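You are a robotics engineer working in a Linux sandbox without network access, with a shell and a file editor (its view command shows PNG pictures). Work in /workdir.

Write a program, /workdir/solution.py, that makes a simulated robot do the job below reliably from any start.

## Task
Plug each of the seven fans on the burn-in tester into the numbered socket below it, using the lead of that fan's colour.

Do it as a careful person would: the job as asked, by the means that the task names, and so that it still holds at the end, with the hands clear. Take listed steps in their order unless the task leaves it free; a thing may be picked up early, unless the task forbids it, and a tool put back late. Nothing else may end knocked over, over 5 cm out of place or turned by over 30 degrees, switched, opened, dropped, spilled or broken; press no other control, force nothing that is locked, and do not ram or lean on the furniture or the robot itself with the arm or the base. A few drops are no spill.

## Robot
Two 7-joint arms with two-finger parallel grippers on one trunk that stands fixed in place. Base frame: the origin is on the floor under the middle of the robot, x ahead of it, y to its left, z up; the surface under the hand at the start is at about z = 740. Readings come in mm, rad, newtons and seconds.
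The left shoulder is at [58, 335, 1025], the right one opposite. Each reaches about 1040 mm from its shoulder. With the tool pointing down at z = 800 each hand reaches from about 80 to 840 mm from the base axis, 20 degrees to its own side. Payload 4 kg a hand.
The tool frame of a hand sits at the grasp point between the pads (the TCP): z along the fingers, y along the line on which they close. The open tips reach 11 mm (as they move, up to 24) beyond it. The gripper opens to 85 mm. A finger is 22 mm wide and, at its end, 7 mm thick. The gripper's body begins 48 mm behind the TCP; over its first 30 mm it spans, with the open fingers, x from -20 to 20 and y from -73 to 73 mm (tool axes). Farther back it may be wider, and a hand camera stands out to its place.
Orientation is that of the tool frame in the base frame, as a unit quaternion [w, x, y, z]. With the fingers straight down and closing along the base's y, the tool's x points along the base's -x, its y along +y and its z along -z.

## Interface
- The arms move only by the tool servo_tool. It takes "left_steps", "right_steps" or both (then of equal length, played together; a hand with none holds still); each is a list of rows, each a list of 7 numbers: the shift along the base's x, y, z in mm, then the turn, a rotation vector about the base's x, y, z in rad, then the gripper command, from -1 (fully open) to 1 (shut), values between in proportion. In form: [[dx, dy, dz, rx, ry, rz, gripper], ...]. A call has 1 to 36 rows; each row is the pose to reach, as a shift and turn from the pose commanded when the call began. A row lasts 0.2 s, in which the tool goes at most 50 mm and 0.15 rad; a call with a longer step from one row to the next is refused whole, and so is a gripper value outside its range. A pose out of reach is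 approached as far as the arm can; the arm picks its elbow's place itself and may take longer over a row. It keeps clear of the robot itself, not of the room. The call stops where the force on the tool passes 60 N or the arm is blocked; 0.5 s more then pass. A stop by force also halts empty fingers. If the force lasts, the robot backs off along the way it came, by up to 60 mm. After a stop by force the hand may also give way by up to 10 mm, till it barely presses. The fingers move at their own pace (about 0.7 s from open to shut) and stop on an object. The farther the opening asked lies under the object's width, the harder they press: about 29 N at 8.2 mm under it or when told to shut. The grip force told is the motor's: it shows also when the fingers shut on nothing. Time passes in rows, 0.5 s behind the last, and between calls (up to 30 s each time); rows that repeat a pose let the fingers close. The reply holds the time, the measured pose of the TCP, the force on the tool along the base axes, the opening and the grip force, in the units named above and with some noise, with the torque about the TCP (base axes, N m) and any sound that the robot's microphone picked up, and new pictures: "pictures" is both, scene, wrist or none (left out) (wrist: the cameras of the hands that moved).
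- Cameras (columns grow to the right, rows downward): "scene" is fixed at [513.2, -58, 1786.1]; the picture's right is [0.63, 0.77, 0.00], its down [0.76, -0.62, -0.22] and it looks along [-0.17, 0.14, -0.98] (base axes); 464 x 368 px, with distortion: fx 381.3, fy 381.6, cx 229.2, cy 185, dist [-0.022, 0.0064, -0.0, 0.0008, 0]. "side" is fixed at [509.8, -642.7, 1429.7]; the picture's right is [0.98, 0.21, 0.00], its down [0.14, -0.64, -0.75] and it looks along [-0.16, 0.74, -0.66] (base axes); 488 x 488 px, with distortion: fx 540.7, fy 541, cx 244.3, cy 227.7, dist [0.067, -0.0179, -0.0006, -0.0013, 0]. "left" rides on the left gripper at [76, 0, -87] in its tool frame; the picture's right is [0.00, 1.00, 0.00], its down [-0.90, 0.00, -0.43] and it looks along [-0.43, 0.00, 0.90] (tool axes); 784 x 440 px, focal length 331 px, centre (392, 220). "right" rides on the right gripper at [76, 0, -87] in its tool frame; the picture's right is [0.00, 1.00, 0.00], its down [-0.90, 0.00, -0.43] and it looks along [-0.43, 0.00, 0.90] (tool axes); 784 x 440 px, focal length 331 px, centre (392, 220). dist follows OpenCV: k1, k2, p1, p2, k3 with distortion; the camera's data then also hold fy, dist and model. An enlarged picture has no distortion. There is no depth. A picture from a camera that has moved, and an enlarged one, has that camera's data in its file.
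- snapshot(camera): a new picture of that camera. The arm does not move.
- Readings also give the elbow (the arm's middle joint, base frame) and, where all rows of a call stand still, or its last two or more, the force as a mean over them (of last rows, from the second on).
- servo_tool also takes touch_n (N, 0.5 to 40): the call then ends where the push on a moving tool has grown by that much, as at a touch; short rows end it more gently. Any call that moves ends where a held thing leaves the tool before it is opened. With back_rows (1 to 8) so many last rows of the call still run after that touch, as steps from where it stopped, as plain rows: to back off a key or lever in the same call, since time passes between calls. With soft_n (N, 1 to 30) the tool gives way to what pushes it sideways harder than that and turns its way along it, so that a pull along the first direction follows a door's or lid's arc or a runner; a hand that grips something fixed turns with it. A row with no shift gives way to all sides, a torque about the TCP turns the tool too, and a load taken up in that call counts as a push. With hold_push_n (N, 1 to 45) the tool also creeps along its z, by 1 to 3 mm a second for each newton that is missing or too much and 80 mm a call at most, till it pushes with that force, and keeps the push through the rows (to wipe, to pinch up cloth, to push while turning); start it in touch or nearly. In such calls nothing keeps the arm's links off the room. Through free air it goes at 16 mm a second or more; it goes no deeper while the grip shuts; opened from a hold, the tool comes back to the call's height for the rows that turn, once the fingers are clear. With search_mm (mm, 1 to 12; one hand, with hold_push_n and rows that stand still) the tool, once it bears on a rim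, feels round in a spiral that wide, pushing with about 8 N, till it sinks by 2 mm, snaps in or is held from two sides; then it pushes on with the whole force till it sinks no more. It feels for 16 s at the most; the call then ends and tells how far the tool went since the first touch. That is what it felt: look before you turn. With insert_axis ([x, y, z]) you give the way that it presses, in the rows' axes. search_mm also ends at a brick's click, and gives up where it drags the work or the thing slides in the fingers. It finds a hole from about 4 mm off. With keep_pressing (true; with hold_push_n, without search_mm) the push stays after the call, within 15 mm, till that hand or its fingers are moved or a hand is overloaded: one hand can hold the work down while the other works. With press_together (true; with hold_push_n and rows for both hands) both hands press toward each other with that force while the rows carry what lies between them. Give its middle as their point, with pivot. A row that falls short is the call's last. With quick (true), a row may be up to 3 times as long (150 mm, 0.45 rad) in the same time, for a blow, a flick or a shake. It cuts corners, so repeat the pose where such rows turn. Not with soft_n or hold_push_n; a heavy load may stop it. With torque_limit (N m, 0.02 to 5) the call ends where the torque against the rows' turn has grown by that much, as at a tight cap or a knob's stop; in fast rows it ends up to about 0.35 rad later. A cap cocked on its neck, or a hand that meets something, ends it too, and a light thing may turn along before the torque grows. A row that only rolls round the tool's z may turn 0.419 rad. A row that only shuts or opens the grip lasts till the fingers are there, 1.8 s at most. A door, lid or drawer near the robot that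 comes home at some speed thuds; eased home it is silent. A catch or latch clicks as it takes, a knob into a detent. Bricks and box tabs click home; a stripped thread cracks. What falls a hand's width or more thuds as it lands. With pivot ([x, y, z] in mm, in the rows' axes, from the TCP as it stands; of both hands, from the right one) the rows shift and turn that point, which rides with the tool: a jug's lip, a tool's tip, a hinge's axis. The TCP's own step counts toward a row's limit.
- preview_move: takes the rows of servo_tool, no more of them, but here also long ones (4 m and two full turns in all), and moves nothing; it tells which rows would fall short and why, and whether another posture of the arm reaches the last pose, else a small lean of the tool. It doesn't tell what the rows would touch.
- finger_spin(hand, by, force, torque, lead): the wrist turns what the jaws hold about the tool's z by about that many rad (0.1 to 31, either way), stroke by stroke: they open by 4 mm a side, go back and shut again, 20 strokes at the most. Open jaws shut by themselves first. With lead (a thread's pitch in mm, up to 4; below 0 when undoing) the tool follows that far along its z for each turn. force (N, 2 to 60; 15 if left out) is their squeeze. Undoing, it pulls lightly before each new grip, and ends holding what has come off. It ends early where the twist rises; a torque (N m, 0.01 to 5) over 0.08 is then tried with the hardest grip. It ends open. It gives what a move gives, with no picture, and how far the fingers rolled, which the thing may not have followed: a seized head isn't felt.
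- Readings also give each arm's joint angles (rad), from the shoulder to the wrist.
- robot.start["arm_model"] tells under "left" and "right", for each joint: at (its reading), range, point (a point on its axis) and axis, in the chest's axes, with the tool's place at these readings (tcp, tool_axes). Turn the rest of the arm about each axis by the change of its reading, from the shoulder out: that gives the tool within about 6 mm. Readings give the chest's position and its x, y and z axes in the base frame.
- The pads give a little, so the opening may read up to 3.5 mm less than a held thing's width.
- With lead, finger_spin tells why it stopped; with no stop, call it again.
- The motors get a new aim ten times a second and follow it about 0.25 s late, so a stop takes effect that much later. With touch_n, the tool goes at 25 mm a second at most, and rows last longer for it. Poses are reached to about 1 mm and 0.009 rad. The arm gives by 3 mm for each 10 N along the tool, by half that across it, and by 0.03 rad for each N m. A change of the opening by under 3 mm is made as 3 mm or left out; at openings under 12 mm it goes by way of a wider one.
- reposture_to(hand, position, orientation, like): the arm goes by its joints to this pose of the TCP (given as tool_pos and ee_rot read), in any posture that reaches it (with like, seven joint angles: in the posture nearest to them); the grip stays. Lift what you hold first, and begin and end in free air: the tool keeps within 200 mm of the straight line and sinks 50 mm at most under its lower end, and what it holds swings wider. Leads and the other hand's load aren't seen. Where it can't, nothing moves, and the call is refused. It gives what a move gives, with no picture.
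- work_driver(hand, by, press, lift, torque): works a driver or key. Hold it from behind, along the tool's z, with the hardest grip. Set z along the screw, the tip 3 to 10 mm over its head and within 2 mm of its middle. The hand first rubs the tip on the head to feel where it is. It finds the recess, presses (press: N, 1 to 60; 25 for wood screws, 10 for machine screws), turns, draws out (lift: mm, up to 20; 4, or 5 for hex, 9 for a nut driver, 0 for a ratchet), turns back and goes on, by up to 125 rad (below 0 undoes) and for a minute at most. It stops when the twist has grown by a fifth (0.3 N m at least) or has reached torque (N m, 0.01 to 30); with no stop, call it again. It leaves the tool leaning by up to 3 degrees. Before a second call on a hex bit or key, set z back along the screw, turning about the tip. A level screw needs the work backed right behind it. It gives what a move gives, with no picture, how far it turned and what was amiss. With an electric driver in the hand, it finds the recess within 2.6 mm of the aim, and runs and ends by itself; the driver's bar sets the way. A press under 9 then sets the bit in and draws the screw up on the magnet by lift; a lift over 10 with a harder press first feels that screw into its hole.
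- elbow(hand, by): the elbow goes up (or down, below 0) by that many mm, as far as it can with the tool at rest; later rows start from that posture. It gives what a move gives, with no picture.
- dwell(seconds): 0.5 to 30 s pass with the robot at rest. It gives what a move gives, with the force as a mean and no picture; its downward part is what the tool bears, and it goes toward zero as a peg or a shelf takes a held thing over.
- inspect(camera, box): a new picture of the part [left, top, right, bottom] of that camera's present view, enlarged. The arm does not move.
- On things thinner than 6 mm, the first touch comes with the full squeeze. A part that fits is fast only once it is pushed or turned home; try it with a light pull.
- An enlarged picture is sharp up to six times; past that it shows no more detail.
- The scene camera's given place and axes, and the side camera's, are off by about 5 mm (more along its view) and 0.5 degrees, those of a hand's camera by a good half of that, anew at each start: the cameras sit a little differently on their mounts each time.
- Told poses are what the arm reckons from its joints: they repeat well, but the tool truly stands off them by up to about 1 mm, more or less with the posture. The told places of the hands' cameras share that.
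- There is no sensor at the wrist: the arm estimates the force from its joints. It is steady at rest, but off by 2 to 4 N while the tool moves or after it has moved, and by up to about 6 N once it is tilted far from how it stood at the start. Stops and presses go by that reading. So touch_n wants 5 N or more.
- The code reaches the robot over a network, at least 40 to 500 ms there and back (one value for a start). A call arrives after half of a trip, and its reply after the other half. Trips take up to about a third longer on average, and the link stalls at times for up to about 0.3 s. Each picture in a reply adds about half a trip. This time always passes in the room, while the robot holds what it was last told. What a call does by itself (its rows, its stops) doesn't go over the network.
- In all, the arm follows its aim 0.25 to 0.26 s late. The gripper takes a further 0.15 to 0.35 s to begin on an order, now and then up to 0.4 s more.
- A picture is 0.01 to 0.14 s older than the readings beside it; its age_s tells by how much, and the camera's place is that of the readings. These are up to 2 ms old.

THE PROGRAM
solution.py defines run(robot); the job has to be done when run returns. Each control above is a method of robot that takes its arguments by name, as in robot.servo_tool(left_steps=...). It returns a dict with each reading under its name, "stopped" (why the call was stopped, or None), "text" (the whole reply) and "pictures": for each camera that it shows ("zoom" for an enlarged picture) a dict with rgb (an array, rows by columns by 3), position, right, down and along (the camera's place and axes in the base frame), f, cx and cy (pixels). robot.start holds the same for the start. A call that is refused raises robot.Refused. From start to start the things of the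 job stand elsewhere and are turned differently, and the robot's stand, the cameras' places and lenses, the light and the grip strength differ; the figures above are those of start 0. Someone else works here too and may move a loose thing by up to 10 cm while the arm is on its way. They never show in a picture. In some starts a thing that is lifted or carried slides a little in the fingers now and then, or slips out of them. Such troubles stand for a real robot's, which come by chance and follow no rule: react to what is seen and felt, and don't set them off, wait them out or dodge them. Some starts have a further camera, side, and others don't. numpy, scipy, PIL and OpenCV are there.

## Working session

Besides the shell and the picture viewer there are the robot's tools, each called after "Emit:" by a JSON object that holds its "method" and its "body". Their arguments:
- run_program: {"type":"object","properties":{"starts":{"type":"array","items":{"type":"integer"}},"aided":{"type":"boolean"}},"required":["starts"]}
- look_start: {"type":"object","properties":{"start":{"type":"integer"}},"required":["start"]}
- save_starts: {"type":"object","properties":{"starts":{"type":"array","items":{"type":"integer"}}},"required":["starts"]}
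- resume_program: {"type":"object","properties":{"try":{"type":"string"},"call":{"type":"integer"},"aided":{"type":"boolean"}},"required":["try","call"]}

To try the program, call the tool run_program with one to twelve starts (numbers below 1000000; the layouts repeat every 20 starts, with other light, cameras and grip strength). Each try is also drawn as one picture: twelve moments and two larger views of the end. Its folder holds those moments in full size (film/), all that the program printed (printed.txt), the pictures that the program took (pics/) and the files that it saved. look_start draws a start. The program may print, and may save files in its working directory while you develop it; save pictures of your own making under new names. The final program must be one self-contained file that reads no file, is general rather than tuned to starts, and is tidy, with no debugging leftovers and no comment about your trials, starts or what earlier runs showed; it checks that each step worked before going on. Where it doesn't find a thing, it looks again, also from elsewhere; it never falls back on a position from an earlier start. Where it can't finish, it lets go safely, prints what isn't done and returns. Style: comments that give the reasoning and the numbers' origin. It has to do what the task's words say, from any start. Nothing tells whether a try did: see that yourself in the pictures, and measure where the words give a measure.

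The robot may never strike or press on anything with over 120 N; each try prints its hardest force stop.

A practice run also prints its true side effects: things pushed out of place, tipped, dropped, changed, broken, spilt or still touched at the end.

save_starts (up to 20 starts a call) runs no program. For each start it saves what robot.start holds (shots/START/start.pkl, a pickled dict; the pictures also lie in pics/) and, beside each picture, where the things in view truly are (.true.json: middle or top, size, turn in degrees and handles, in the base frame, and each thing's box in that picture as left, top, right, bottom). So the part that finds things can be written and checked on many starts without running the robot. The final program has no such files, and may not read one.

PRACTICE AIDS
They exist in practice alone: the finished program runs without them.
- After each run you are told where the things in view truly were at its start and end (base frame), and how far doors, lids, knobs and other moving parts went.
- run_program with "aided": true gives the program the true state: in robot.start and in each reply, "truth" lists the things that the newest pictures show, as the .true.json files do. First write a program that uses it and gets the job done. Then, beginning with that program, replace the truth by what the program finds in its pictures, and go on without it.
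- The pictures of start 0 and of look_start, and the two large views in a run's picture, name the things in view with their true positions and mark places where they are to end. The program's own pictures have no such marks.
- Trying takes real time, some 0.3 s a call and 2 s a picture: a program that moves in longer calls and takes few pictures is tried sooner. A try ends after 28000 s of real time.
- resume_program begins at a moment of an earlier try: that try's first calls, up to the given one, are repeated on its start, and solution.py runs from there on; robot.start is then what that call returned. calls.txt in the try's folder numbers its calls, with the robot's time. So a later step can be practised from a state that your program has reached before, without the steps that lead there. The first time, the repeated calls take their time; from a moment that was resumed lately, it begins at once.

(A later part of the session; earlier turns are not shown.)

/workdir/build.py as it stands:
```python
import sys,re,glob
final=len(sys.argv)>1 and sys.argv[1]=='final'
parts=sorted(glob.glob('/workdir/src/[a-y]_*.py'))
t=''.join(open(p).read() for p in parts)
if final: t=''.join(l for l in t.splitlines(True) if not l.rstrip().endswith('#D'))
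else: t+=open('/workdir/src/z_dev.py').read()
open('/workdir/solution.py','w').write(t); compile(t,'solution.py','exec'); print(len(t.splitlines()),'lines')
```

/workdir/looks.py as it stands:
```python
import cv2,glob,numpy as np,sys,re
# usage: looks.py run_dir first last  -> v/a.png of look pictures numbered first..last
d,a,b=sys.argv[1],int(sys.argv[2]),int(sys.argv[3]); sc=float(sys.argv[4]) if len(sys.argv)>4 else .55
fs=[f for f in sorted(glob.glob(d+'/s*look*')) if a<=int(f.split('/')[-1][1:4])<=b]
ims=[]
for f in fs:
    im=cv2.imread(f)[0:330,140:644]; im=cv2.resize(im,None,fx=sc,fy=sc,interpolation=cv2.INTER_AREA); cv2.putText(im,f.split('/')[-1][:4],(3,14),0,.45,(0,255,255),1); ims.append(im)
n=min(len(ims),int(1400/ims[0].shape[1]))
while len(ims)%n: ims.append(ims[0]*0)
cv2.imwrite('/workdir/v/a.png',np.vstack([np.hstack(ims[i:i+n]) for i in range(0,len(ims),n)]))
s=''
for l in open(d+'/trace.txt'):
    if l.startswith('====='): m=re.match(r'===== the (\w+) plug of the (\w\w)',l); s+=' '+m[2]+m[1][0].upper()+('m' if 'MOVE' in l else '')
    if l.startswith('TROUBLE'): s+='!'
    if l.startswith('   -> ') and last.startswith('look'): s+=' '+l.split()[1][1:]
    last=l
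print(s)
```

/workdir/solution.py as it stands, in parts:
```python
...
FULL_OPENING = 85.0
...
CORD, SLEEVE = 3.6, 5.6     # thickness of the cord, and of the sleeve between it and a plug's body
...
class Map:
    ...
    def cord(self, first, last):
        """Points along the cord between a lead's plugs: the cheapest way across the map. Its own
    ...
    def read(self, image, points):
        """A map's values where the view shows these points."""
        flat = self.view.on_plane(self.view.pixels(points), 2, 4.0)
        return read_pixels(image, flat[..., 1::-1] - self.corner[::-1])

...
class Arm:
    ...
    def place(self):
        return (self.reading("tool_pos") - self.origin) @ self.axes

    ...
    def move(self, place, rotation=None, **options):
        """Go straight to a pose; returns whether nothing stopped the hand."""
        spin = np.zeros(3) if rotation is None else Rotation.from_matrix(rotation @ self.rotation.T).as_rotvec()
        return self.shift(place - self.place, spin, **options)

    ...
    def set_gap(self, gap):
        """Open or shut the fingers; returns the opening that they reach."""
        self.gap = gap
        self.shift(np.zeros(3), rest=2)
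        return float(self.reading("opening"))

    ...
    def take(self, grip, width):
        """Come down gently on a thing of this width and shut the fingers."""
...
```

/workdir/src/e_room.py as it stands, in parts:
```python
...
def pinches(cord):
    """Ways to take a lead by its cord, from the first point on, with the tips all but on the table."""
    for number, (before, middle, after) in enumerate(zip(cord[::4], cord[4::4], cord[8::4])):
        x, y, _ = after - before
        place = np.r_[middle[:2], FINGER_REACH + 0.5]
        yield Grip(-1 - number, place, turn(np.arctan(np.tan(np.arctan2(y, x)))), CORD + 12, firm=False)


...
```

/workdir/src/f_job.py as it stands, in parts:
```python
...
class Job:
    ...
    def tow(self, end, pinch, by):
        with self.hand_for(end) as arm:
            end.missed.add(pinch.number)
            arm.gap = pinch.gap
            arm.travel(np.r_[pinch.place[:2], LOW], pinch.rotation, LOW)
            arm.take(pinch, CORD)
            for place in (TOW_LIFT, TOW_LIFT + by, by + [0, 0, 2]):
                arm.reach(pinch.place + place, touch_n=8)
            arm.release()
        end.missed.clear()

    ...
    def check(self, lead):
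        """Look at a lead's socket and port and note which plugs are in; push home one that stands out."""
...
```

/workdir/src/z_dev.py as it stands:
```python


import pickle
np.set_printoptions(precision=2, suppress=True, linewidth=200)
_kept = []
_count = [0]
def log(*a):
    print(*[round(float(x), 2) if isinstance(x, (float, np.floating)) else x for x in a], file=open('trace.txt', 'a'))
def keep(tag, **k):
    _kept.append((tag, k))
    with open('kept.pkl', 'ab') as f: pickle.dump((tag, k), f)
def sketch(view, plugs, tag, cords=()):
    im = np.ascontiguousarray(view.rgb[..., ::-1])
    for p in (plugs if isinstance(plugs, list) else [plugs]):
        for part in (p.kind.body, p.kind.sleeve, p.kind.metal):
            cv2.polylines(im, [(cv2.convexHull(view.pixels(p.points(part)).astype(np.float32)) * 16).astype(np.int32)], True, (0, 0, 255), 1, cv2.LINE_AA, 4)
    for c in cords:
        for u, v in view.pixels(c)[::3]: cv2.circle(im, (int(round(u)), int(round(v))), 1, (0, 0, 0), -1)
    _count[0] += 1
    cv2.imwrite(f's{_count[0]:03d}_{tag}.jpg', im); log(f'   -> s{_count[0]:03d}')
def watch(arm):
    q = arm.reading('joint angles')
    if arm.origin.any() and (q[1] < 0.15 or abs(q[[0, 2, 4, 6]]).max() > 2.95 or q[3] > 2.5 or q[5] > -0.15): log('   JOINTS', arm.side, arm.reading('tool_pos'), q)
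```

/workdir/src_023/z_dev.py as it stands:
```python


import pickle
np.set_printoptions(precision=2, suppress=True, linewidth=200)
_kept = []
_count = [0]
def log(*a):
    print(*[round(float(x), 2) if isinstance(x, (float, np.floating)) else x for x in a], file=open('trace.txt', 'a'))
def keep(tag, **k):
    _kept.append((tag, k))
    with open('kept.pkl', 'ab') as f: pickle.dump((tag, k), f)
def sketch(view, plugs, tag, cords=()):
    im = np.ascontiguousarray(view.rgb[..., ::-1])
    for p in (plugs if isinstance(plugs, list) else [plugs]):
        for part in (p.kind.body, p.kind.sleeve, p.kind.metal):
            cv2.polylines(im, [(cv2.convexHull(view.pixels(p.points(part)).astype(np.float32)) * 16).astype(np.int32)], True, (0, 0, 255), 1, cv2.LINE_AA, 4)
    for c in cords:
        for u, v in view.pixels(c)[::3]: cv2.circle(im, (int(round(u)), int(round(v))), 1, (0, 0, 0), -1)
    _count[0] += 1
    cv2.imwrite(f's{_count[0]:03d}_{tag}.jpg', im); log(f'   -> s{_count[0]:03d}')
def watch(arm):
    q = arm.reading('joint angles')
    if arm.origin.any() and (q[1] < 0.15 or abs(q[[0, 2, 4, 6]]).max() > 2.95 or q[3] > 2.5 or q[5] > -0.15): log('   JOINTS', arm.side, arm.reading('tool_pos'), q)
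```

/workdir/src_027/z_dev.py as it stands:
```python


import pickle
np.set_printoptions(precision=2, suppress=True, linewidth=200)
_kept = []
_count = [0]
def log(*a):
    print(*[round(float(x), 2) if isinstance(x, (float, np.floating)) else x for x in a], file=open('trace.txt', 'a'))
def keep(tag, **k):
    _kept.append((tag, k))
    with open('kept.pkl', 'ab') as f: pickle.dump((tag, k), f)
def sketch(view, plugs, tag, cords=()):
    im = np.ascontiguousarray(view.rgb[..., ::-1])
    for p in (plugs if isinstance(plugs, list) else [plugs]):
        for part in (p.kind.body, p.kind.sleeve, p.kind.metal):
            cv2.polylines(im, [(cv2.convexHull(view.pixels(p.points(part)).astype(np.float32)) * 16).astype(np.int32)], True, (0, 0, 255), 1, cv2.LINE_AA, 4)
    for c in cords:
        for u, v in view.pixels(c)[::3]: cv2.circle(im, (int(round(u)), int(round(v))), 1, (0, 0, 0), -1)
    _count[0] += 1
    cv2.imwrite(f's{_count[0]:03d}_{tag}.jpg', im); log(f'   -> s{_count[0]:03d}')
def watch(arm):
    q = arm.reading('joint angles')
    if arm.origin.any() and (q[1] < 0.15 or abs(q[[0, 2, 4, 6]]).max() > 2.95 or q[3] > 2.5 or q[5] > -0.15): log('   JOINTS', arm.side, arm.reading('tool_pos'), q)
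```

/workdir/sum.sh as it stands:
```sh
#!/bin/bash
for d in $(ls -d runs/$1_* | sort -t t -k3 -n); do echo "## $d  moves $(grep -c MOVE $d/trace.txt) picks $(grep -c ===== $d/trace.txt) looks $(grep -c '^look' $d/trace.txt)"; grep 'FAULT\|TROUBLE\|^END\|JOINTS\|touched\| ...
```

Emit:
{"method": "resume_program", "body": {"try": "030_start7", "call": 139}}

```text
start 7: the program ran to its end; ended at 2783 s after 1784 calls; force stops 0; side effects: none; picture: runs/032_start7/film.png
truly, at the start (base frame, mm): test lead middle [393.0, 230.0, 742.0]; wide plug middle [443.0, 292.0, 744.0], turned -53.0 degrees; small plug middle [466.0, 260.0, 744.0], turned -54.0 degrees; test lead middle [375.0, 189.0, 744.0]; wide plug middle [450.0, 211.0, 745.0], turned -89.0 degrees; small plug middle [452.0, 170.0, 744.0], turned -90.0 degrees; test lead middle [396.0, 126.0, 742.0]; wide plug middle [475.0, 133.0, 744.0], turned -100.0 degrees; small plug middle [468.0, 93.0, 744.0], turned -100.0 degrees; test lead middle [374.0, 46.0, 742.0]; wide plug middle [453.0, 45.0, 744.0], turned -106.0 degrees; small plug middle [441.0, 7.0, 744.0], turned -106.0 degrees; test lead middle [372.0, -46.0, 742.0]; wide plug middle [450.0, -37.0, 744.0], turned -98.0 degrees; small plug middle [445.0, -76.0, 744.0], turned -98.0 degrees; test lead middle [351.0, -119.0, 742.0]
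truly, at the end (base frame, mm): test lead middle [480.0, 252.0, 798.0]; wide plug middle [524.0, 290.0, 770.0], turned -90.0 degrees; small plug middle [574.0, 250.0, 822.0], turned -90.0 degrees; test lead middle [480.0, 172.0, 798.0]; wide plug middle [524.0, 210.0, 770.0], turned -90.0 degrees; small plug middle [574.0, 170.0, 822.0], turned -90.0 degrees; test lead middle [479.0, 92.0, 797.0]; wide plug middle [524.0, 130.0, 770.0], turned -90.0 degrees; small plug middle [574.0, 90.0, 822.0], turned -90.0 degrees; test lead middle [439.0, 10.0, 757.0]; wide plug middle [523.0, 50.0, 770.0], turned -87.0 degrees; small plug middle [501.0, -40.0, 746.0], turned -97.0 degrees; test lead middle [417.0, -78.0, 744.0]; wide plug middle [487.0, -24.0, 744.0], turned -80.0 degrees; small plug middle [492.0, -137.0, 744.0], turned -104.0 degrees; test lead middle [415.0, -94.0, 743.0]
hing on their way down.
Trouble with the white lead: its cord could not be freed.
Trouble with the purple lead: the fingers shut to 2.0 mm.
Trouble with the purple lead: the fingers shut to 2.0 mm.
Trouble with the purple lead: the fingers shut to 2.0 mm.
Trouble with the purple lead: the fingers shut to 1.6 mm.
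Trouble with the purple lead: the fingers shut to 2.0 mm.
Trouble with the purple lead: the fingers met something on their way down.
Trouble with the purple lead: the fingers met something on their way down.
Trouble with the purple lead: the fingers met something on their way down.
Trouble with the white lead: it was not seen on the table.
Trouble with the white lead: it was not seen on the table.
Trouble with the white lead: it was not seen on the table.
Trouble with the white lead: its cord could not be freed.
Trouble with the white lead: it did not snap in.
Trouble with the white lead: it did not snap in.
Trouble with the white lead: it did not snap in.
Trouble with the white lead: it did not snap in.
Trouble with the white lead: it did not snap in.
Trouble with the white lead: it did not snap in.
Trouble with the white lead: it did not snap in.
Trouble with the purple lead: the fingers met something on their way down.
Trouble with the purple lead: the fingers met something on their way down.
Trouble with the purple lead: the fingers met something on their way down.
Trouble with the white lead: its cord could not be freed.
Trouble with the white lead: the fingers shut to 0.0 mm.
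Trouble with the white lead: there was no room for a firm grip.
Trouble with the white lead: it did not snap in.
Trouble with the white lead: it did not snap in.
Trouble with the white lead: it did not snap in.
Trouble with the white lead: it did not snap in.
Trouble with the white lead: it did not snap in.
Trouble with the green lead: the fingers shut to 1.2 mm.
Trouble with the green lead: the fingers shut to 2.0 mm.
Trouble with the green lead: the fingers shut to 2.0 mm.
Trouble with the green lead: the fingers shut to 2.0 mm.
Trouble with the green lead: the fingers shut to 1.6 mm.
Trouble with the green lead: the fingers shut to 0.0 mm.
Trouble with the green lead: the fingers met something on their way down.
Trouble with the green lead: the fingers met something on their way down.
Not plugged in: the small plug of the green lead; the wide plug of the purple lead; the small plug of the purple lead; the wide plug of the white lead; the small plug of the white lead.
```

```bash
cd /workdir && grep -v "^   push" runs/032_start7/trace.txt | sed 's/  */ /g' | cut -c1-180 | grep  "TOW\|shut\|TROUBLE\|UNLINK\|=====" | head -50; python looks.py runs/032_start7 1 50 0.5
```

```text
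===== the wide plug of the orange lead right 331.5
shut 16.8 [ 0.2 -0.21 -0.45] [-0.6 1.1 0.5]
TOW the wide plug of the white lead [ -14.26 -153.96 4.7 -0.96 -0. -0.01] -14 [-116. -103. 24.5] [-1.21 -0. 0. ] 5.46 7.87 [-44.97 -1.71 0. ]
shut 1.6 [-0.03 -0.08 -0.23] [ 0.3 0.5 -1.8]
TROUBLE white the fingers shut to 1.6 mm
TOW the wide plug of the white lead [ -14.76 -154.11 4.72 -0.94 -0.01 -0.01] -19 [ -89. -147. 24.5] [-0.93 -0. 0. ] 14.27 6.2 [-44.93 -2.58 0. ]
shut 2.8 [-0.84 -0.39 0.47] [-1. 2.3 -1.5]
===== the small plug of the white lead MOVE right 406.4
shut 12.4 [ 0.22 -0.42 -0.22] [-1.8 0.4 0.2]
TOW the wide plug of the white lead [ -15.65 -150.34 4.72 -1.25 0. -0. ] -20 [ -66. -145. 24.5] [-1.01 -0. 0. ] 3.02 17.83 [-58.09 -15.04 0. ]
shut 2.4 [-0.14 0. 0.17] [-0.2 0.6 -1. ]
===== the wide plug of the purple lead MOVE right 457.4
shut 17.2 [ 0.18 -0.11 1.18] [-0.2 0.6 1.1]
===== the small plug of the white lead MOVE right 481.1
shut 12.4 [0.49 0.13 0.26] [ 0.2 -0.4 -1.1]
TOW the wide plug of the white lead [ -15.26 -149.76 4.73 -0.99 -0. -0.01] -7 [-89. -87. 24.5] [-0.24 -0. 0. ] 3.76 6.95 [-39.32 -21.88 0. ]
shut 4.4 [ 0.08 -0.49 0.77] [-0.3 1. -0.7]
===== the wide plug of the white lead MOVE right 523.7
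shut 16.8 [ 0.28 -0.22 -0.64] [-1. 1. 0.9]
===== the small plug of the white lead MOVE right 543.3
shut 12.4 [-0.08 0.54 -0.05] [-1. 0. -0.8]
===== the wide plug of the purple lead MOVE right 565.2
shut 17.2 [ 0.65 -0.15 1.79] [-1.6 -0.5 3.6]
===== the small plug of the white lead MOVE right 589.0
shut 12.4 [0.31 0.43 0.24] [-0.8 0.6 -0.8]
UNLINK purple white
===== the wide plug of the purple lead MOVE right 611.1
shut 17.2 [-0.32 0.51 0.16] [0.1 0.4 0.5]
===== the small plug of the white lead MOVE right 630.7
shut 12.4 [0.49 0.2 0.14] [-1.2 0.8 -0.1]
===== the wide plug of the white lead MOVE right 651.2
shut 17.2 [-0.01 -0.35 0. ] [-0.7 1.4 0.2]
===== the small plug of the purple lead MOVE right 671.5
shut 12.4 [0.32 0.53 0.63] [-0.5 1.6 -0.4]
===== the wide plug of the white lead MOVE right 695.8
TROUBLE white the fingers met something on their way down
===== the wide plug of the white lead MOVE right 708.2
TROUBLE white the fingers met something on their way down
===== the wide plug of the white lead MOVE right 720.6
TROUBLE white the fingers met something on their way down
TROUBLE white its cord could not be freed
===== the wide plug of the purple lead MOVE right 740.4
shut 17.2 [0.18 0.19 0.64] [-1.1 0.3 -0.8]
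TOW the small plug of the purple lead [ -36.19 -168.21 4.08 -0.03 -0.01 -0.01] -1 [ -73. -167. 24.5] [-0. -0. 0.] 3.84 9.0 [-29.98 1.03 0. ]
shut 2.0 [0.95 1.9 1.77] [0.5 4.4 2.9]
TROUBLE purple the fingers shut to 2.0 mm
TOW the small plug of the purple lead [ -35.47 -157.94 4.13 0.27 -0. -0. ] -12 [-158. -151. 24.5] [-1.11 -0. 0. ] 64.53 4.38 [-28.88 -8.12 0. ]
shut 2.0 [0.35 0.03 0.17] [-0.5 2. -1.5]
TROUBLE purple the fingers shut to 2.0 mm
TOW the small plug of the purple lead [ -38.03 -157.82 4.12 0.3 -0. -0. ] -24 [-88. -96. 24.5] [ 0.24 -0. 0. ] 10.2 6.46 [-29.42 5.89 0. ]
 001 002 003 004 orW 007! 008 009 whSm 011 012 013 puWm 015 016 whSm 018 019 whWm 021 whSm 023 024 puWm 026 027 whSm 029 030 puWm 032 whSm 034 whWm 036 puSm 038 whWm! 040 whWm! 042 whWm!! 044 puWm 046! 047! 048! 049! 050 grW 053 054 yeW 057 blW 060 piW 063! 064 puSm! 066 puSm! 068 puSm! 070 071 whSm 073 whSm 075 puWm 077 whWm 079 080 081 082 083! 084 085 086 087 088! 089 090 091 092 093!! 094 whSm 096 whW! 099 whW! 102 whW! 105 whW! 108 piS 111 blS 114 yeS 117 grS 120 orS 123 whW! 126 whW! 129 whW! 132 whSm 134 puWm 136 whWm 138 puSm! 140 puSm! 142 puSm!! 144 whW! 146 whW! 148 whW! 151 whW! 154 whW! 157 whW! 160 whW! 164! 165! 166! 167! 168! 169 grS! 171 grS! 173 grS!
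```

View /workdir/v/a.png

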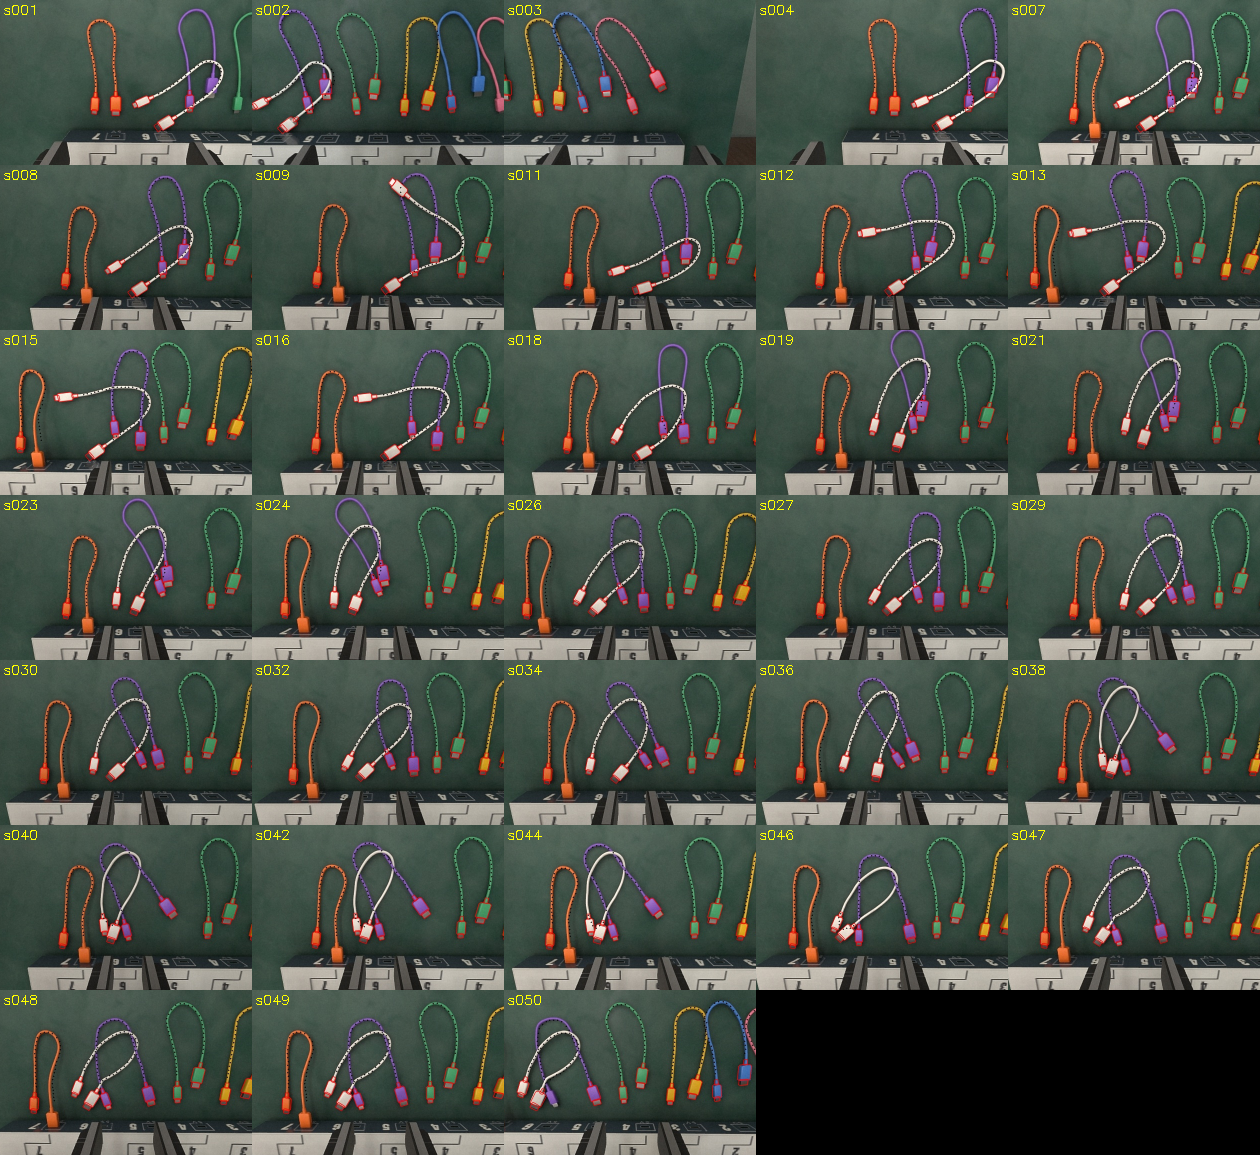

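```bash
cd /workdir && python - <<'E'
p='src/e_room.py'; t=open(p).read()
t=t.replace('''    """Ways to take a lead by its cord, from the first point on, with the tips all but on the table."""
    for number, (before, middle, after) in enumerate(zip(cord[::4], cord[4::4], cord[8::4])):
''','''    """Ways to take a lead by the first half of its cord, with the tips all but on the table."""
    for number, (before, middle, after) in enumerate(zip(cord[:len(cord) // 2:3], cord[4::3], cord[8::3])):
''')
open(p,'w').write(t)
p='src/f_job.py'; t=open(p).read()
t=t.replace("            arm.take(pinch, CORD)\n","            arm.take(pinch, CORD - 1.3)     # so thin a thing sinks into the pads\n")
open(p,'w').write(t)
E
python build.py
cat > hook_check.py <<'E'

_sv = Job.survey
def _survey(self):
    for arm in (self.left, self.right):
        if arm.place[2] < 880: arm.gap = 25; arm.set_gap(25); arm.move(np.r_[arm.place[:2], 900])
        arm.gap = FULL_OPENING
    _sv(self)
    for lead in self.leads[::-1]: self.check(lead)
Job.survey = _survey
E
cat hook_check.py >> solution.py
awk '$2>528 && $2<536' runs/025_start35/calls.txt;  grep -v "^   push" runs/025_start30/trace.txt | sed 's/  */ /g' | cut -c1-180 | grep  "TROUBLE\|UNLINK\|=====" | sed -n 10,30p;  grep -v "^   push" runs/021_start6/trace.txt | sed 's/  */ /g' | cut -c1-120 | grep  "TROUBLE\|UNLINK\|=====" | grep -B3 -A1 TROUBLE | head -20
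```

```text
1419 lines
275 531.0 s servo_tool
276 533.9 s servo_tool
===== the small plug of the purple lead MOVE left 298.2
===== the wide plug of the white lead MOVE right 327.1
===== the small plug of the white lead MOVE right 349.4
===== the wide plug of the orange lead MOVE right 375.2
===== the small plug of the orange lead MOVE right 396.7
===== the wide plug of the yellow lead MOVE left 424.0
===== the small plug of the yellow lead MOVE left 447.4
===== the wide plug of the orange lead right 475.7
UNLINK white purple
===== the wide plug of the purple lead MOVE left 472.8
===== the small plug of the purple lead MOVE left 541.3
===== the wide plug of the white lead MOVE right 584.3
TROUBLE white the fingers met something on their way down
===== the small plug of the purple lead MOVE left 612.1
TROUBLE purple the fingers shut to 0.0 mm
===== the small plug of the white lead MOVE right 640.8
===== the small plug of the purple lead MOVE left 636.8
TROUBLE purple the fingers met something on their way down
===== the small plug of the purple lead MOVE left 693.5
TROUBLE purple the fingers met something on their way down
===== the small plug of the purple lead MOVE left 724.6
===== the small plug of the orange lead MOVE right 266.1
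===== the wide plug of the green lead MOVE right 292.6
===== the small plug of the green lead MOVE right 323.6
TROUBLE the small plug of the green lead the fingers shut to 4.0 mm None
===== the small plug of the green lead MOVE right 340.7
===== the wide plug of the orange lead right 364.4
===== the wide plug of the white lead right 394.8
===== the wide plug of the purple lead MOVE right 426.1
TROUBLE the wide plug of the purple lead the fingers shut to 11.2 mm None
===== the wide plug of the purple lead MOVE right 442.8
TROUBLE the wide plug of the purple lead the fingers shut to 2.4 mm None
===== the wide plug of the purple lead MOVE right 460.8
--
===== the small plug of the yellow lead left 710.2
===== the small plug of the green lead right 746.6
===== the small plug of the purple lead right 778.5
TROUBLE the small plug of the purple lead it had slid in the fingers None
===== the small plug of the purple lead right 811.0
TROUBLE the small plug of the purple lead the fingers shut to 8.0 mm None
===== the small plug of the white lead right 826.8
```

Emit:
{"method": "resume_program", "body": {"try": "030_start7", "call": 139}}

```text
start 7: the program ran to its end; ended at 1146 s after 640 calls; force stops 0; side effects: none; picture: runs/033_start7/film.png
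truly, at the start (base frame, mm): test lead middle [393.0, 230.0, 742.0]; wide plug middle [443.0, 292.0, 744.0], turned -53.0 degrees; small plug middle [466.0, 260.0, 744.0], turned -54.0 degrees; test lead middle [375.0, 189.0, 744.0]; wide plug middle [450.0, 211.0, 745.0], turned -89.0 degrees; small plug middle [452.0, 170.0, 744.0], turned -90.0 degrees; test lead middle [396.0, 126.0, 742.0]; wide plug middle [475.0, 133.0, 744.0], turned -100.0 degrees; small plug middle [468.0, 93.0, 744.0], turned -100.0 degrees; test lead middle [374.0, 46.0, 742.0]; wide plug middle [453.0, 45.0, 744.0], turned -106.0 degrees; small plug middle [441.0, 7.0, 744.0], turned -106.0 degrees; test lead middle [372.0, -46.0, 742.0]; wide plug middle [450.0, -37.0, 744.0], turned -98.0 degrees; small plug middle [445.0, -76.0, 744.0], turned -98.0 degrees; test lead middle [351.0, -119.0, 742.0]
truly, at the end (base frame, mm): test lead middle [480.0, 252.0, 797.0]; wide plug middle [524.0, 290.0, 770.0], turned -90.0 degrees; small plug middle [574.0, 250.0, 822.0], turned -90.0 degrees; test lead middle [480.0, 172.0, 797.0]; wide plug middle [524.0, 210.0, 770.0], turned -90.0 degrees; small plug middle [574.0, 170.0, 822.0], turned -90.0 degrees; test lead middle [479.0, 92.0, 797.0]; wide plug middle [524.0, 130.0, 770.0], turned -90.0 degrees; small plug middle [574.0, 90.0, 822.0], turned -90.0 degrees; test lead middle [480.0, 12.0, 795.0]; wide plug middle [524.0, 50.0, 770.0], turned -90.0 degrees; small plug middle [574.0, 10.0, 821.0], turned -90.0 degrees; test lead middle [478.0, -63.0, 800.0]; wide plug middle [524.0, -30.0, 770.0], turned -90.0 degrees; small plug middle [574.0, -70.0, 822.0], turned -90.0 degrees; test lead middle [450.0, -75.0, 768.0]
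Trouble with the white lead: the fingers met something on their way down.
Trouble with the white lead: the fingers met something on their way down.
Trouble with the purple lead: it did not snap in.
Trouble with the purple lead: there was no room for a firm grip.
Trouble with the white lead: the right hand did not get to [ -23. -158.   66.].
Trouble with the white lead: the right hand did not get to [ -20. -165.   66.].
Trouble with the white lead: the right hand did not get to [ -15. -180.   66.].
Trouble with the white lead: the right hand did not get to [ -15. -180.   66.].
Trouble with the white lead: the right hand did not get to [ -14. -170.   66.].
Trouble with the white lead: the right hand did not get to [ -14. -170.   66.].
Trouble with the purple lead: the fingers met something on their way down.
Trouble with the purple lead: the fingers shut to 2.0 mm.
Not plugged in: the wide plug of the white lead; the small plug of the white lead.
```

```bash
cd /workdir && grep -v "^   push" runs/033_start7/trace.txt | sed 's/  */ /g' | cut -c1-180 | grep  "TOW\|TROUBLE\|UNLINK\|=====" | head -30; python looks.py runs/033_start7 1 34 0.5
```

```text
===== the wide plug of the orange lead right 363.5
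TOW the wide plug of the white lead [ -14.34 -153.58 4.71 -0.95 -0.01 -0.01] -15 [-115. -84. 24.5] [ 1.11 -0. 0. ] -2.32 -1.9 [-44.95 -2.14 0. ]
===== the wide plug of the white lead right 391.3
TROUBLE white the fingers met something on their way down
TOW the wide plug of the white lead [ -14.56 -153.75 4.7 -0.96 -0. -0.01] -15 [-115. -84. 24.5] [ 1.11 -0. 0. ] -2.53 -1.9 [-44.97 -1.67 0. ]
===== the wide plug of the white lead right 412.4
TROUBLE white the fingers met something on their way down
===== the wide plug of the purple lead right 433.4
TROUBLE purple it did not snap in
===== the wide plug of the purple lead right 527.1
TROUBLE purple there was no room for a firm grip
TOW the wide plug of the white lead [ -16.1 -173.28 4.73 -1.16 -0.01 -0.01] -8 [-43. -95. 24.5] [-1.33 -0. 0. ] -0.01 26.9 [-23.62 18.49 0. ]
===== the wide plug of the white lead MOVE right 551.4
TROUBLE white the right hand did not get to [ -23. -158. 66.]
===== the wide plug of the purple lead MOVE right 569.9
===== the wide plug of the purple lead MOVE right 590.2
TOW the wide plug of the white lead [ -18.84 -176.53 4.73 -1.43 -0. -0. ] -17 [-69. -71. 24.5] [ 0.72 -0. 0. ] -6.67 1.61 [-27.28 12.49 0. ]
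===== the wide plug of the white lead MOVE right 615.2
TROUBLE white the right hand did not get to [ -20. -165. 66.]
===== the wide plug of the purple lead right 634.7
===== the wide plug of the green lead right 662.8
===== the wide plug of the yellow lead left 698.2
===== the wide plug of the blue lead left 726.9
===== the wide plug of the pink lead left 755.6
TOW the wide plug of the white lead [ -15.23 -181.91 4.73 -1.72 -0. -0. ] -5 [ -33. -190. 24.5] [-0. -0. 0.] -4.53 36.7 None
===== the wide plug of the white lead MOVE right 788.4
TROUBLE white the right hand did not get to [ -15. -180. 66.]
TOW the wide plug of the white lead [ -14.98 -181.76 4.73 -1.72 0. -0. ] -4 [ -17. -131. 24.5] [-0. -0. 0.] -7.67 37.0 None
===== the wide plug of the white lead MOVE right 811.6
TROUBLE white the right hand did not get to [ -15. -180. 66.]
 001 002 003 004 orW 007 whW! 009 whW! 011 puW! 014 puW! 016 whWm! 017 puWm 019 puWm 021 022 whWm! 023 puW 026 grW 029 yeW 032 blW 035 piW 038 whWm! 039 whWm! 040 whWm! 041 whWm! 042 piS 045 blS 048 yeS 051 grS 054 puS! 056 puS! 058 orS 061 puS
```

View /workdir/v/a.png

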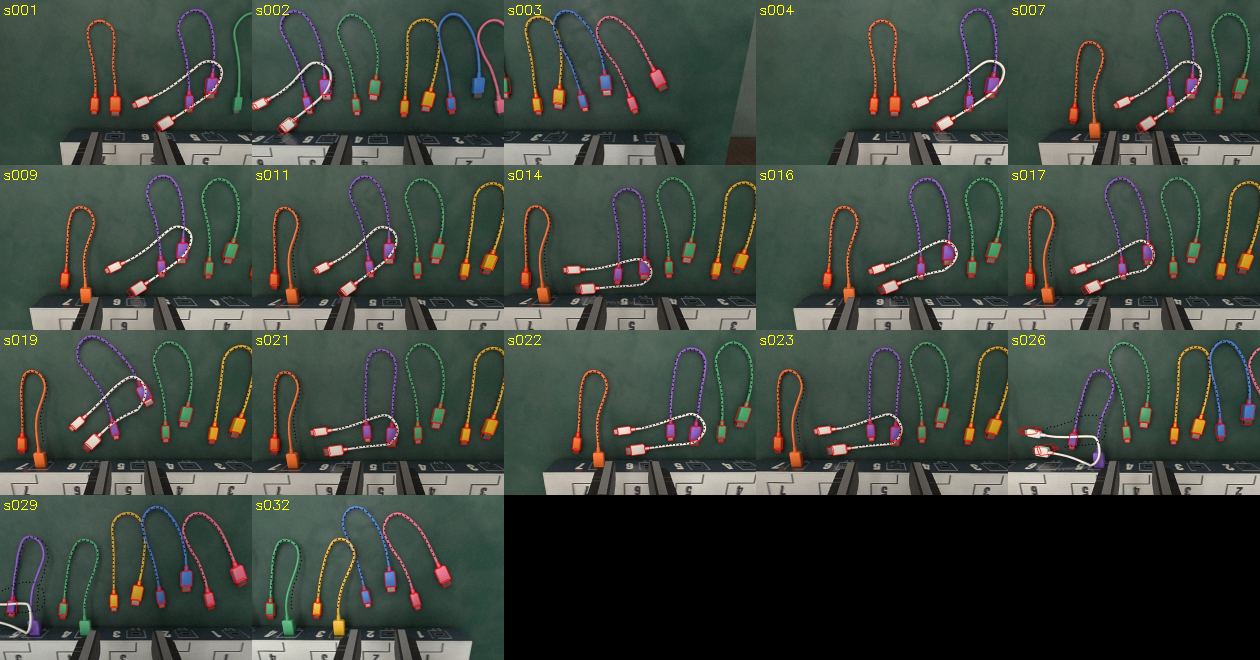

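```bash
cd /workdir && sed -i 's|zip(cord\[:len(cord) // 2:3\]|zip(cord[:len(cord) * 3 // 5:3]|; s|Ways to take a lead by the first half of its cord|Ways to take a lead by its cord, up to just past the middle|' src/e_room.py && python build.py && cat hook_check.py >> solution.py; awk '$2>578 && $2<590' runs/025_start30/calls.txt;  awk '$2>420 && $2<428' runs/021_start6/calls.txt
```

```text
1419 lines
280 580.7 s servo_tool
281 584.3 s servo_tool
282 587.0 s servo_tool
208 421.1 s servo_tool
209 423.4 s servo_tool
210 424.8 s servo_tool
211 426.1 s servo_tool
```

Emit:
{"method": "resume_program", "body": {"try": "025_start35", "call": 276}}

```text
start 35: the program ran to its end; ended at 1546 s after 558 calls; force stops 1, the hardest at 60 N; side effects: none; picture: runs/034_start35/film.png
truly, at the start (base frame, mm): test lead middle [431.0, 300.0, 742.0]; wide plug middle [508.0, 281.0, 744.0], turned -119.0 degrees; small plug middle [488.0, 246.0, 744.0], turned -119.0 degrees; test lead middle [399.0, 156.0, 742.0]; wide plug middle [478.0, 164.0, 744.0], turned -99.0 degrees; small plug middle [471.0, 124.0, 744.0], turned -99.0 degrees; test lead middle [390.0, 33.0, 744.0]; wide plug middle [454.0, 82.0, 744.0], turned -66.0 degrees; small plug middle [466.0, 45.0, 744.0], turned -68.0 degrees; test lead middle [393.0, -19.0, 744.0]; wide plug middle [468.0, 0.0, 745.0], turned -90.0 degrees; small plug middle [470.0, -39.0, 744.0], turned -91.0 degrees; test lead middle [419.0, -82.0, 742.0]; wide plug middle [498.0, -86.0, 744.0], turned -107.0 degrees; small plug middle [486.0, -124.0, 744.0], turned -107.0 degrees; test lead middle [389.0, -190.0, 742.0]
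truly, at the end (base frame, mm): test lead middle [480.0, 202.0, 798.0]; wide plug middle [524.0, 240.0, 770.0], turned -90.0 degrees; small plug middle [574.0, 200.0, 822.0], turned -90.0 degrees; test lead middle [480.0, 122.0, 797.0]; wide plug middle [524.0, 160.0, 770.0], turned -90.0 degrees; small plug middle [574.0, 120.0, 822.0], turned -90.0 degrees; test lead middle [478.0, 44.0, 795.0]; wide plug middle [524.0, 80.0, 770.0], turned -90.0 degrees; small plug middle [574.0, 40.0, 822.0], turned -90.0 degrees; test lead middle [481.0, -39.0, 793.0]; wide plug middle [524.0, 0.0, 770.0], turned -90.0 degrees; small plug middle [574.0, -40.0, 822.0], turned -90.0 degrees; test lead middle [479.0, -117.0, 797.0]; wide plug middle [524.0, -80.0, 770.0], turned -90.0 degrees; small plug middle [574.0, -120.0, 822.0], turned -90.0 degrees; test lead middle [480.0, -198.0, 798.0]
All seven fans are plugged in.
```

```bash
cd /workdir && grep -v "^   push" runs/034_start35/trace.txt | sed 's/  */ /g' | cut -c1-180 | grep  "TOW\|TROUBLE\|UNLINK\|=====" | head -22; grep -i "force\|stop" runs/034_start35/calls.txt runs/025_start35/calls.txt | head -5; python looks.py runs/034_start35 1 50 0.5
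```

```text
TOW the small plug of the yellow lead [-72.95 28.3 4.16 0.18 0. 0. ] -14 [-188. 24. 24.5] [-0.79 -0. 0. ] 73.17 11.63 [-29.52 -5.36 0. ]
===== the wide plug of the yellow lead MOVE left 667.7
===== the small plug of the yellow lead MOVE left 689.6
TOW the wide plug of the green lead [-14.33 16.05 4.6 -0.72 -0. -0.02] -16 [-135. 54. 24.5] [ 1.11 -0. 0. ] 27.5 1.69 [-57.63 -16.69 0. ]
===== the small plug of the green lead MOVE right 743.6
===== the wide plug of the yellow lead MOVE left 772.4
===== the wide plug of the green lead MOVE right 801.7
===== the small plug of the yellow lead MOVE left 830.8
UNLINK green yellow
===== the small plug of the green lead MOVE right 859.4
===== the wide plug of the yellow lead MOVE left 856.1
===== the wide plug of the green lead MOVE right 912.7
===== the small plug of the yellow lead MOVE left 908.6
===== the wide plug of the green lead MOVE right 967.1
===== the small plug of the yellow lead MOVE left 963.4
===== the wide plug of the green lead MOVE right 1028.3
===== the small plug of the yellow lead MOVE left 1024.2
===== the wide plug of the green lead MOVE right 1087.6
===== the small plug of the yellow lead MOVE left 1117.6
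===== the wide plug of the green lead right 1145.7
===== the wide plug of the yellow lead left 1180.8
===== the wide plug of the blue lead left 1211.5
 004 005 006 007 008 yeWm 010 yeSm 012 013 014 grSm 016 017 yeWm 019 020 grWm 022 023 yeSm 025 026 grSm 028 yeWm 030 grWm 032 yeSm 034 grWm 036 yeSm 038 grWm 040 yeSm 042 grWm 044 045 yeSm 047 048 grW 051 yeW 054 blW 057 piW 060 piS 063 blS 066 yeS 069 grS 072 puS 075 whS 078 orS
```

View /workdir/v/a.png

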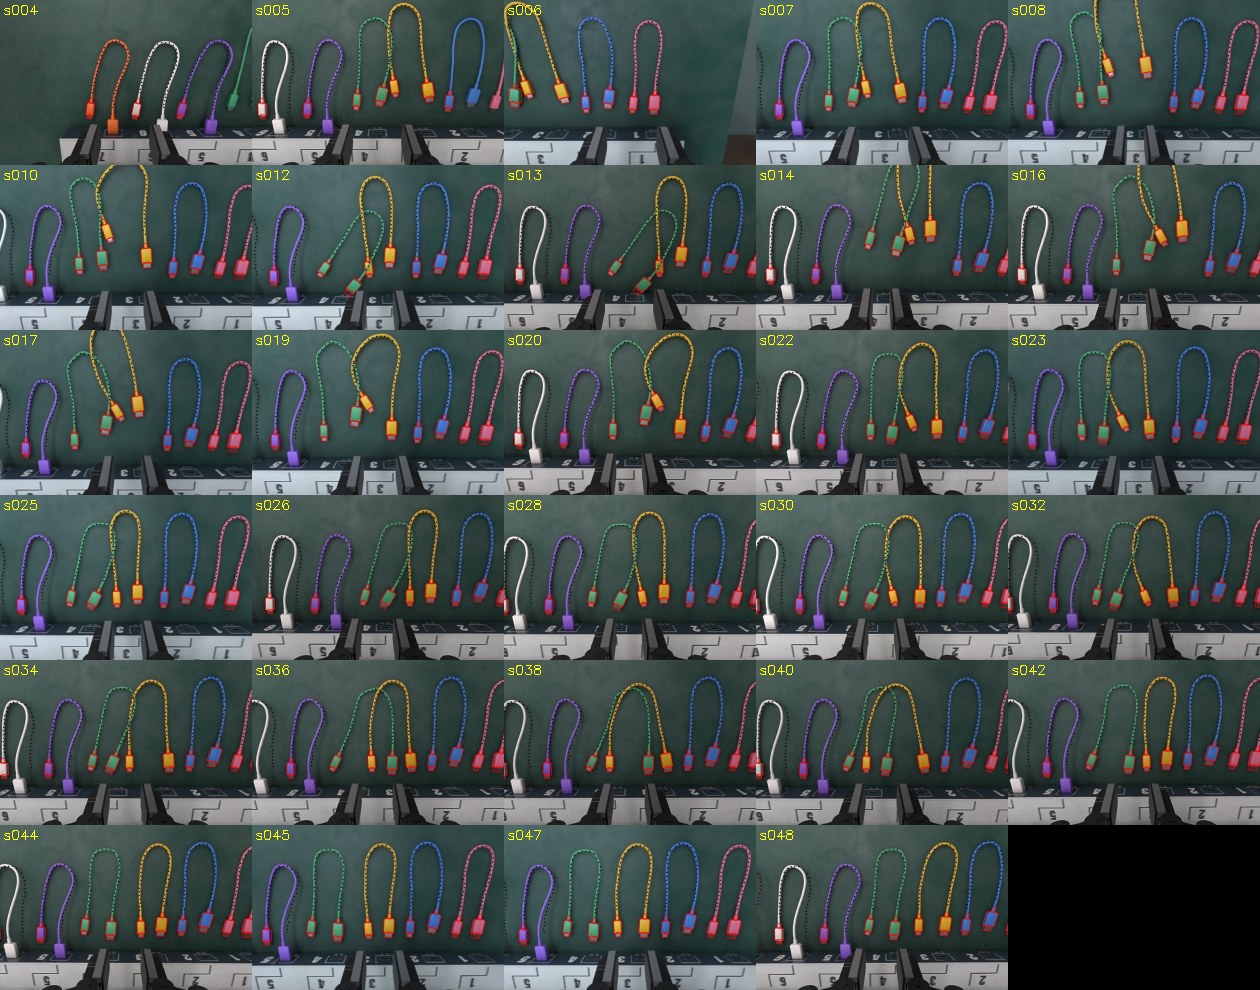

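```bash
cd /workdir && head -c 600 runs/034_start35/printed.txt; ls runs/034_start35 | grep -v "^s0"; grep -v "^   push" runs/034_start35/trace.txt | sed 's/  */ /g' | cut -c1-150 | sed -n 1,32p; awk 'NR>1{d=$2-p; if(NR>276&&NR<345) printf "%s:%.1f ",$1,d} {p=$2}' runs/034_start35/calls.txt
```

```text
All seven fans are plugged in.
calls.txt
film
film.png
kept.pkl
pics
printed.txt
solution.py
trace.txt
edge (array([534., -2., 740.]), np.float64(0.0))
unwound left 480 330 [-0.7 0.46 -1.07 1.5 -2.74 -1.42 -0.39] 544.0
unwound right 480 330 [-0.69 0.47 -1.07 1.5 -2.73 -1.43 -0.4 ] 547.6
calib [-2.25 0.55 -0.73 0. -0. -0. ] [534.01 -0.99 740.54] 0.06 24
calib [-0. 2.53 -4.35 -0. -0. 0. ] [535.37 -0.16 741.08] -0.07 15
calib [-0.32 2.23 -4.01 -0. -0. 0. ] [535.46 -0.42 741.04] -0.1 35
['pink', 'blue', 'yellow', 'green', 'purple', 'white', 'orange']
CHECK the wide plug of the orange lead False 1.0 -0.55
 -> s001
CHECK the wide plug of the white lead False 1.0 0.05
 -> s002
CHECK the wide plug of the purple lead False 1.0 -0.06
 -> s003
look right -90 -220 puS(-33,-1,-9,q1.00) whS(-33,-1,-10,q1.00) orS(-33,-2,-10,q1.00)
 -> s004
look right -90 0 blS(-47,4,0,q1.00) yeW(-67,6,13,q1.00) yeS(-73,-12,11,q1.00) grW(-60,7,-13,q1.00) grS(-50,5,-6,q1.00) puS(-34,-2,-12,q0.88)
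 -> s005
look left -90 200 piW(-48,0,-2,q0.93) piS(-47,5,-6,q0.97) blW(-58,4,-9,q1.00) blS(-47,3,-1,q1.00) yeW(-67,5,13,q0.99)
 -> s006
look left -90 56.59 blW(-58,4,-9,q1.00) blS(-47,4,-0,q0.99) yeW(-67,6,13,q1.00) yeS(-73,-12,10,q1.00) grW(-60,7,-13,q1.00) grS(-50,4,-8,q1.00)
 -> s007
TOW the small plug of the yellow lead [-72.95 28.3 4.16 0.18 0. 0. ] -14 [-188. 24. 24.5] [-0.79 -0. 0. ] 73.17 11.63 [-29.52 -5.36 0. ]
shut 2.0 [ 0.51 -0.13 0.06] [0.1 2. 1.5]
look left -90 57.06 blW(-58,4,-8,q1.00) blS(-48,4,-0,q0.99) yeW(-109,-5,10,q1.00) yeS(-108,-26,18,q1.00) grW(-65,4,3,q1.00) grS(-55,5,-3,q0.92)
 -> s008
===== the wide plug of the yellow lead MOVE left 667.7
hover 1.0 [-108.63 74.86 4.87 0.18 0.01 -0. ] 
 -> s009
grip 0 [-2. 0. 20.66] [ 0.18 -0. -0. ] 26.0 True 31.64 18.74
shut 16.8 [-0.04 0.16 -0.27] [0.3 0.2 1.7]
lay [-65.76 80. ] 0.0
look left -90 47.15 blW(-58,4,-9,q1.00) blS(-47,4,-0,q1.00) yeW(-68,-2,6,q1.00) yeS(-107,-26,18,q1.00) grW(-64,4,3,q0.99) grS(-55,5,-3,q1.00)
277:2.7 278:3.8 279:3.6 280:3.6 281:1.3 282:2.5 283:2.1 284:2.5 285:2.0 286:2.1 287:2.2 288:3.0 289:2.8 290:2.0 291:2.5 292:2.1 293:2.1 294:3.1 295:2.1 296:2.5 297:2.0 298:2.0 299:3.7 300:2.2 301:2.3 302:0.3 303:0.4 304:0.3 305:2.1 306:2.1 307:0.3 308:0.3 309:0.4 310:1.5 311:1.3 312:0.3 313:0.3 314:0.4 315:1.5 316:1.3 317:0.3 318:0.3 319:0.4 320:1.1 321:3.0 322:3.4 323:2.8 324:0.2 325:0.3 326:0.4 327:1.5 328:1.3 329:0.3 330:0.3 331:0.4 332:1.3 333:1.3 334:0.2 335:0.4 336:0.4 337:1.0 338:2.3 339:2.3 340:2.8 341:4.1 342:2.4 343:2.6 344:3.4 
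```

```bash
cd /workdir && python - <<'E'
p='src/z_dev.py'; t=open(p).read()
t=t.replace("def watch(arm):\n","def watch(arm):\n    if 'passed its limit' in str(arm.reply['stopped']) or 'blocked' in str(arm.reply['stopped']): log('FORCESTOP', arm.side, arm.place, arm.reply['time'], str(arm.reply['stopped'])[:90])\n")
open(p,'w').write(t)
E
sed -i 's/FAULT\\|TROUBLE/FORCESTOP\\|TOW\\|FAULT\\|TROUBLE/' sum.sh; python build.py && cat hook_check.py >> solution.py
```

```text
1420 lines
```

Emit:
{"method": "resume_program", "body": {"try": "025_start35", "call": 276}}

```text
start 35: the program ran to its end; ended at 1534 s after 555 calls; force stops 0; side effects: none; picture: runs/035_start35/film.png
truly, at the start (base frame, mm): test lead middle [431.0, 300.0, 742.0]; wide plug middle [508.0, 281.0, 744.0], turned -119.0 degrees; small plug middle [488.0, 246.0, 744.0], turned -119.0 degrees; test lead middle [399.0, 156.0, 742.0]; wide plug middle [478.0, 164.0, 744.0], turned -99.0 degrees; small plug middle [471.0, 124.0, 744.0], turned -99.0 degrees; test lead middle [390.0, 33.0, 744.0]; wide plug middle [454.0, 82.0, 744.0], turned -66.0 degrees; small plug middle [466.0, 45.0, 744.0], turned -68.0 degrees; test lead middle [393.0, -19.0, 744.0]; wide plug middle [468.0, 0.0, 745.0], turned -90.0 degrees; small plug middle [470.0, -39.0, 744.0], turned -91.0 degrees; test lead middle [419.0, -82.0, 742.0]; wide plug middle [498.0, -86.0, 744.0], turned -107.0 degrees; small plug middle [486.0, -124.0, 744.0], turned -107.0 degrees; test lead middle [389.0, -190.0, 742.0]
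truly, at the end (base frame, mm): test lead middle [480.0, 202.0, 798.0]; wide plug middle [524.0, 240.0, 770.0], turned -90.0 degrees; small plug middle [574.0, 200.0, 822.0], turned -90.0 degrees; test lead middle [480.0, 122.0, 797.0]; wide plug middle [524.0, 160.0, 770.0], turned -90.0 degrees; small plug middle [574.0, 120.0, 822.0], turned -90.0 degrees; test lead middle [479.0, 44.0, 796.0]; wide plug middle [524.0, 80.0, 770.0], turned -90.0 degrees; small plug middle [574.0, 40.0, 822.0], turned -90.0 degrees; test lead middle [480.0, -37.0, 796.0]; wide plug middle [524.0, 0.0, 770.0], turned -90.0 degrees; small plug middle [574.0, -40.0, 822.0], turned -90.0 degrees; test lead middle [479.0, -118.0, 797.0]; wide plug middle [524.0, -80.0, 770.0], turned -90.0 degrees; small plug middle [574.0, -120.0, 822.0], turned -90.0 degrees; test lead middle [480.0, -198.0, 798.0]
All seven fans are plugged in.
```

Emit:
{"method": "resume_program", "body": {"try": "025_start30", "call": 281}}

```text
start 30: the program ran to its end; ended at 1662 s after 584 calls; force stops 0; side effects: none; picture: runs/036_start30/film.png
truly, at the start (base frame, mm): test lead middle [408.0, 381.0, 742.0]; wide plug middle [483.0, 403.0, 744.0], turned -89.0 degrees; small plug middle [484.0, 363.0, 744.0], turned -89.0 degrees; test lead middle [454.0, 258.0, 742.0]; wide plug middle [519.0, 304.0, 744.0], turned -70.0 degrees; small plug middle [532.0, 267.0, 744.0], turned -70.0 degrees; test lead middle [410.0, 192.0, 742.0]; wide plug middle [481.0, 227.0, 744.0], turned -79.0 degrees; small plug middle [488.0, 187.0, 744.0], turned -79.0 degrees; test lead middle [422.0, 115.0, 742.0]; wide plug middle [495.0, 145.0, 744.0], turned -83.0 degrees; small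 plug middle [500.0, 105.0, 744.0], turned -83.0 degrees; test lead middle [397.0, 42.0, 744.0]; wide plug middle [473.0, 70.0, 744.0], turned -85.0 degrees; small plug middle [474.0, 30.0, 744.0], turned -84.0 degrees; test lead middle [395.0, -5.0, 743.0]
truly, at the end (base frame, mm): test lead middle [530.0, 352.0, 796.0]; wide plug middle [574.0, 390.0, 770.0], turned -90.0 degrees; small plug middle [624.0, 350.0, 821.0], turned -90.0 degrees; test lead middle [530.0, 272.0, 798.0]; wide plug middle [574.0, 310.0, 770.0], turned -90.0 degrees; small plug middle [624.0, 270.0, 822.0], turned -90.0 degrees; test lead middle [529.0, 192.0, 797.0]; wide plug middle [574.0, 230.0, 770.0], turned -90.0 degrees; small plug middle [624.0, 190.0, 822.0], turned -90.0 degrees; test lead middle [530.0, 112.0, 797.0]; wide plug middle [574.0, 150.0, 770.0], turned -90.0 degrees; small plug middle [624.0, 110.0, 822.0], turned -90.0 degrees; test lead middle [530.0, 33.0, 792.0]; wide plug middle [574.0, 70.0, 770.0], turned -90.0 degrees; small plug middle [624.0, 30.0, 822.0], turned -90.0 degrees; test lead middle [530.0, -48.0, 797.0]
All seven fans are plugged in.
```

```bash
cd /workdir && ./sum.sh 035 20; ./sum.sh 036 24
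```

```text
## runs/035_start35  moves 16 picks 27 looks 37
      1 CHECK orange-wide False 1.0 0.06
      1 CHECK white-wide False 1.0 0.08
      1 CHECK purple-wide False 1.0 -0.12
      1 TOW yellow-small [-73.08 28.25 4.17 0.18 0. 0. ] -14 [-187. 22. 24.5] [-0.71 -0. 0. ] 76.16 8.52 [-29.53 -5.31 0. ]
      1 TOW green-wide [-14.13 27.89 4.62 -0.41 -0.02 -0.01] -17 [-140. 47. 24.5] [-1.57 -0. 0. ] 35.56 2.7 [-49.89 -33.34 0. ]
      1 END [] 1534.4
## runs/036_start30  moves 16 picks 29 looks 40
      1 CHECK orange-wide False 1.0 0.01
      1 TOW purple-small [-64.2 -135.18 4.22 0.08 -0. 0. ] -15 [-185. -143. 24.5] [-0.79 -0. 0. ] 68.29 4.56 [-29.9 -2.41 0. ]
      1 END [] 1662.1
```

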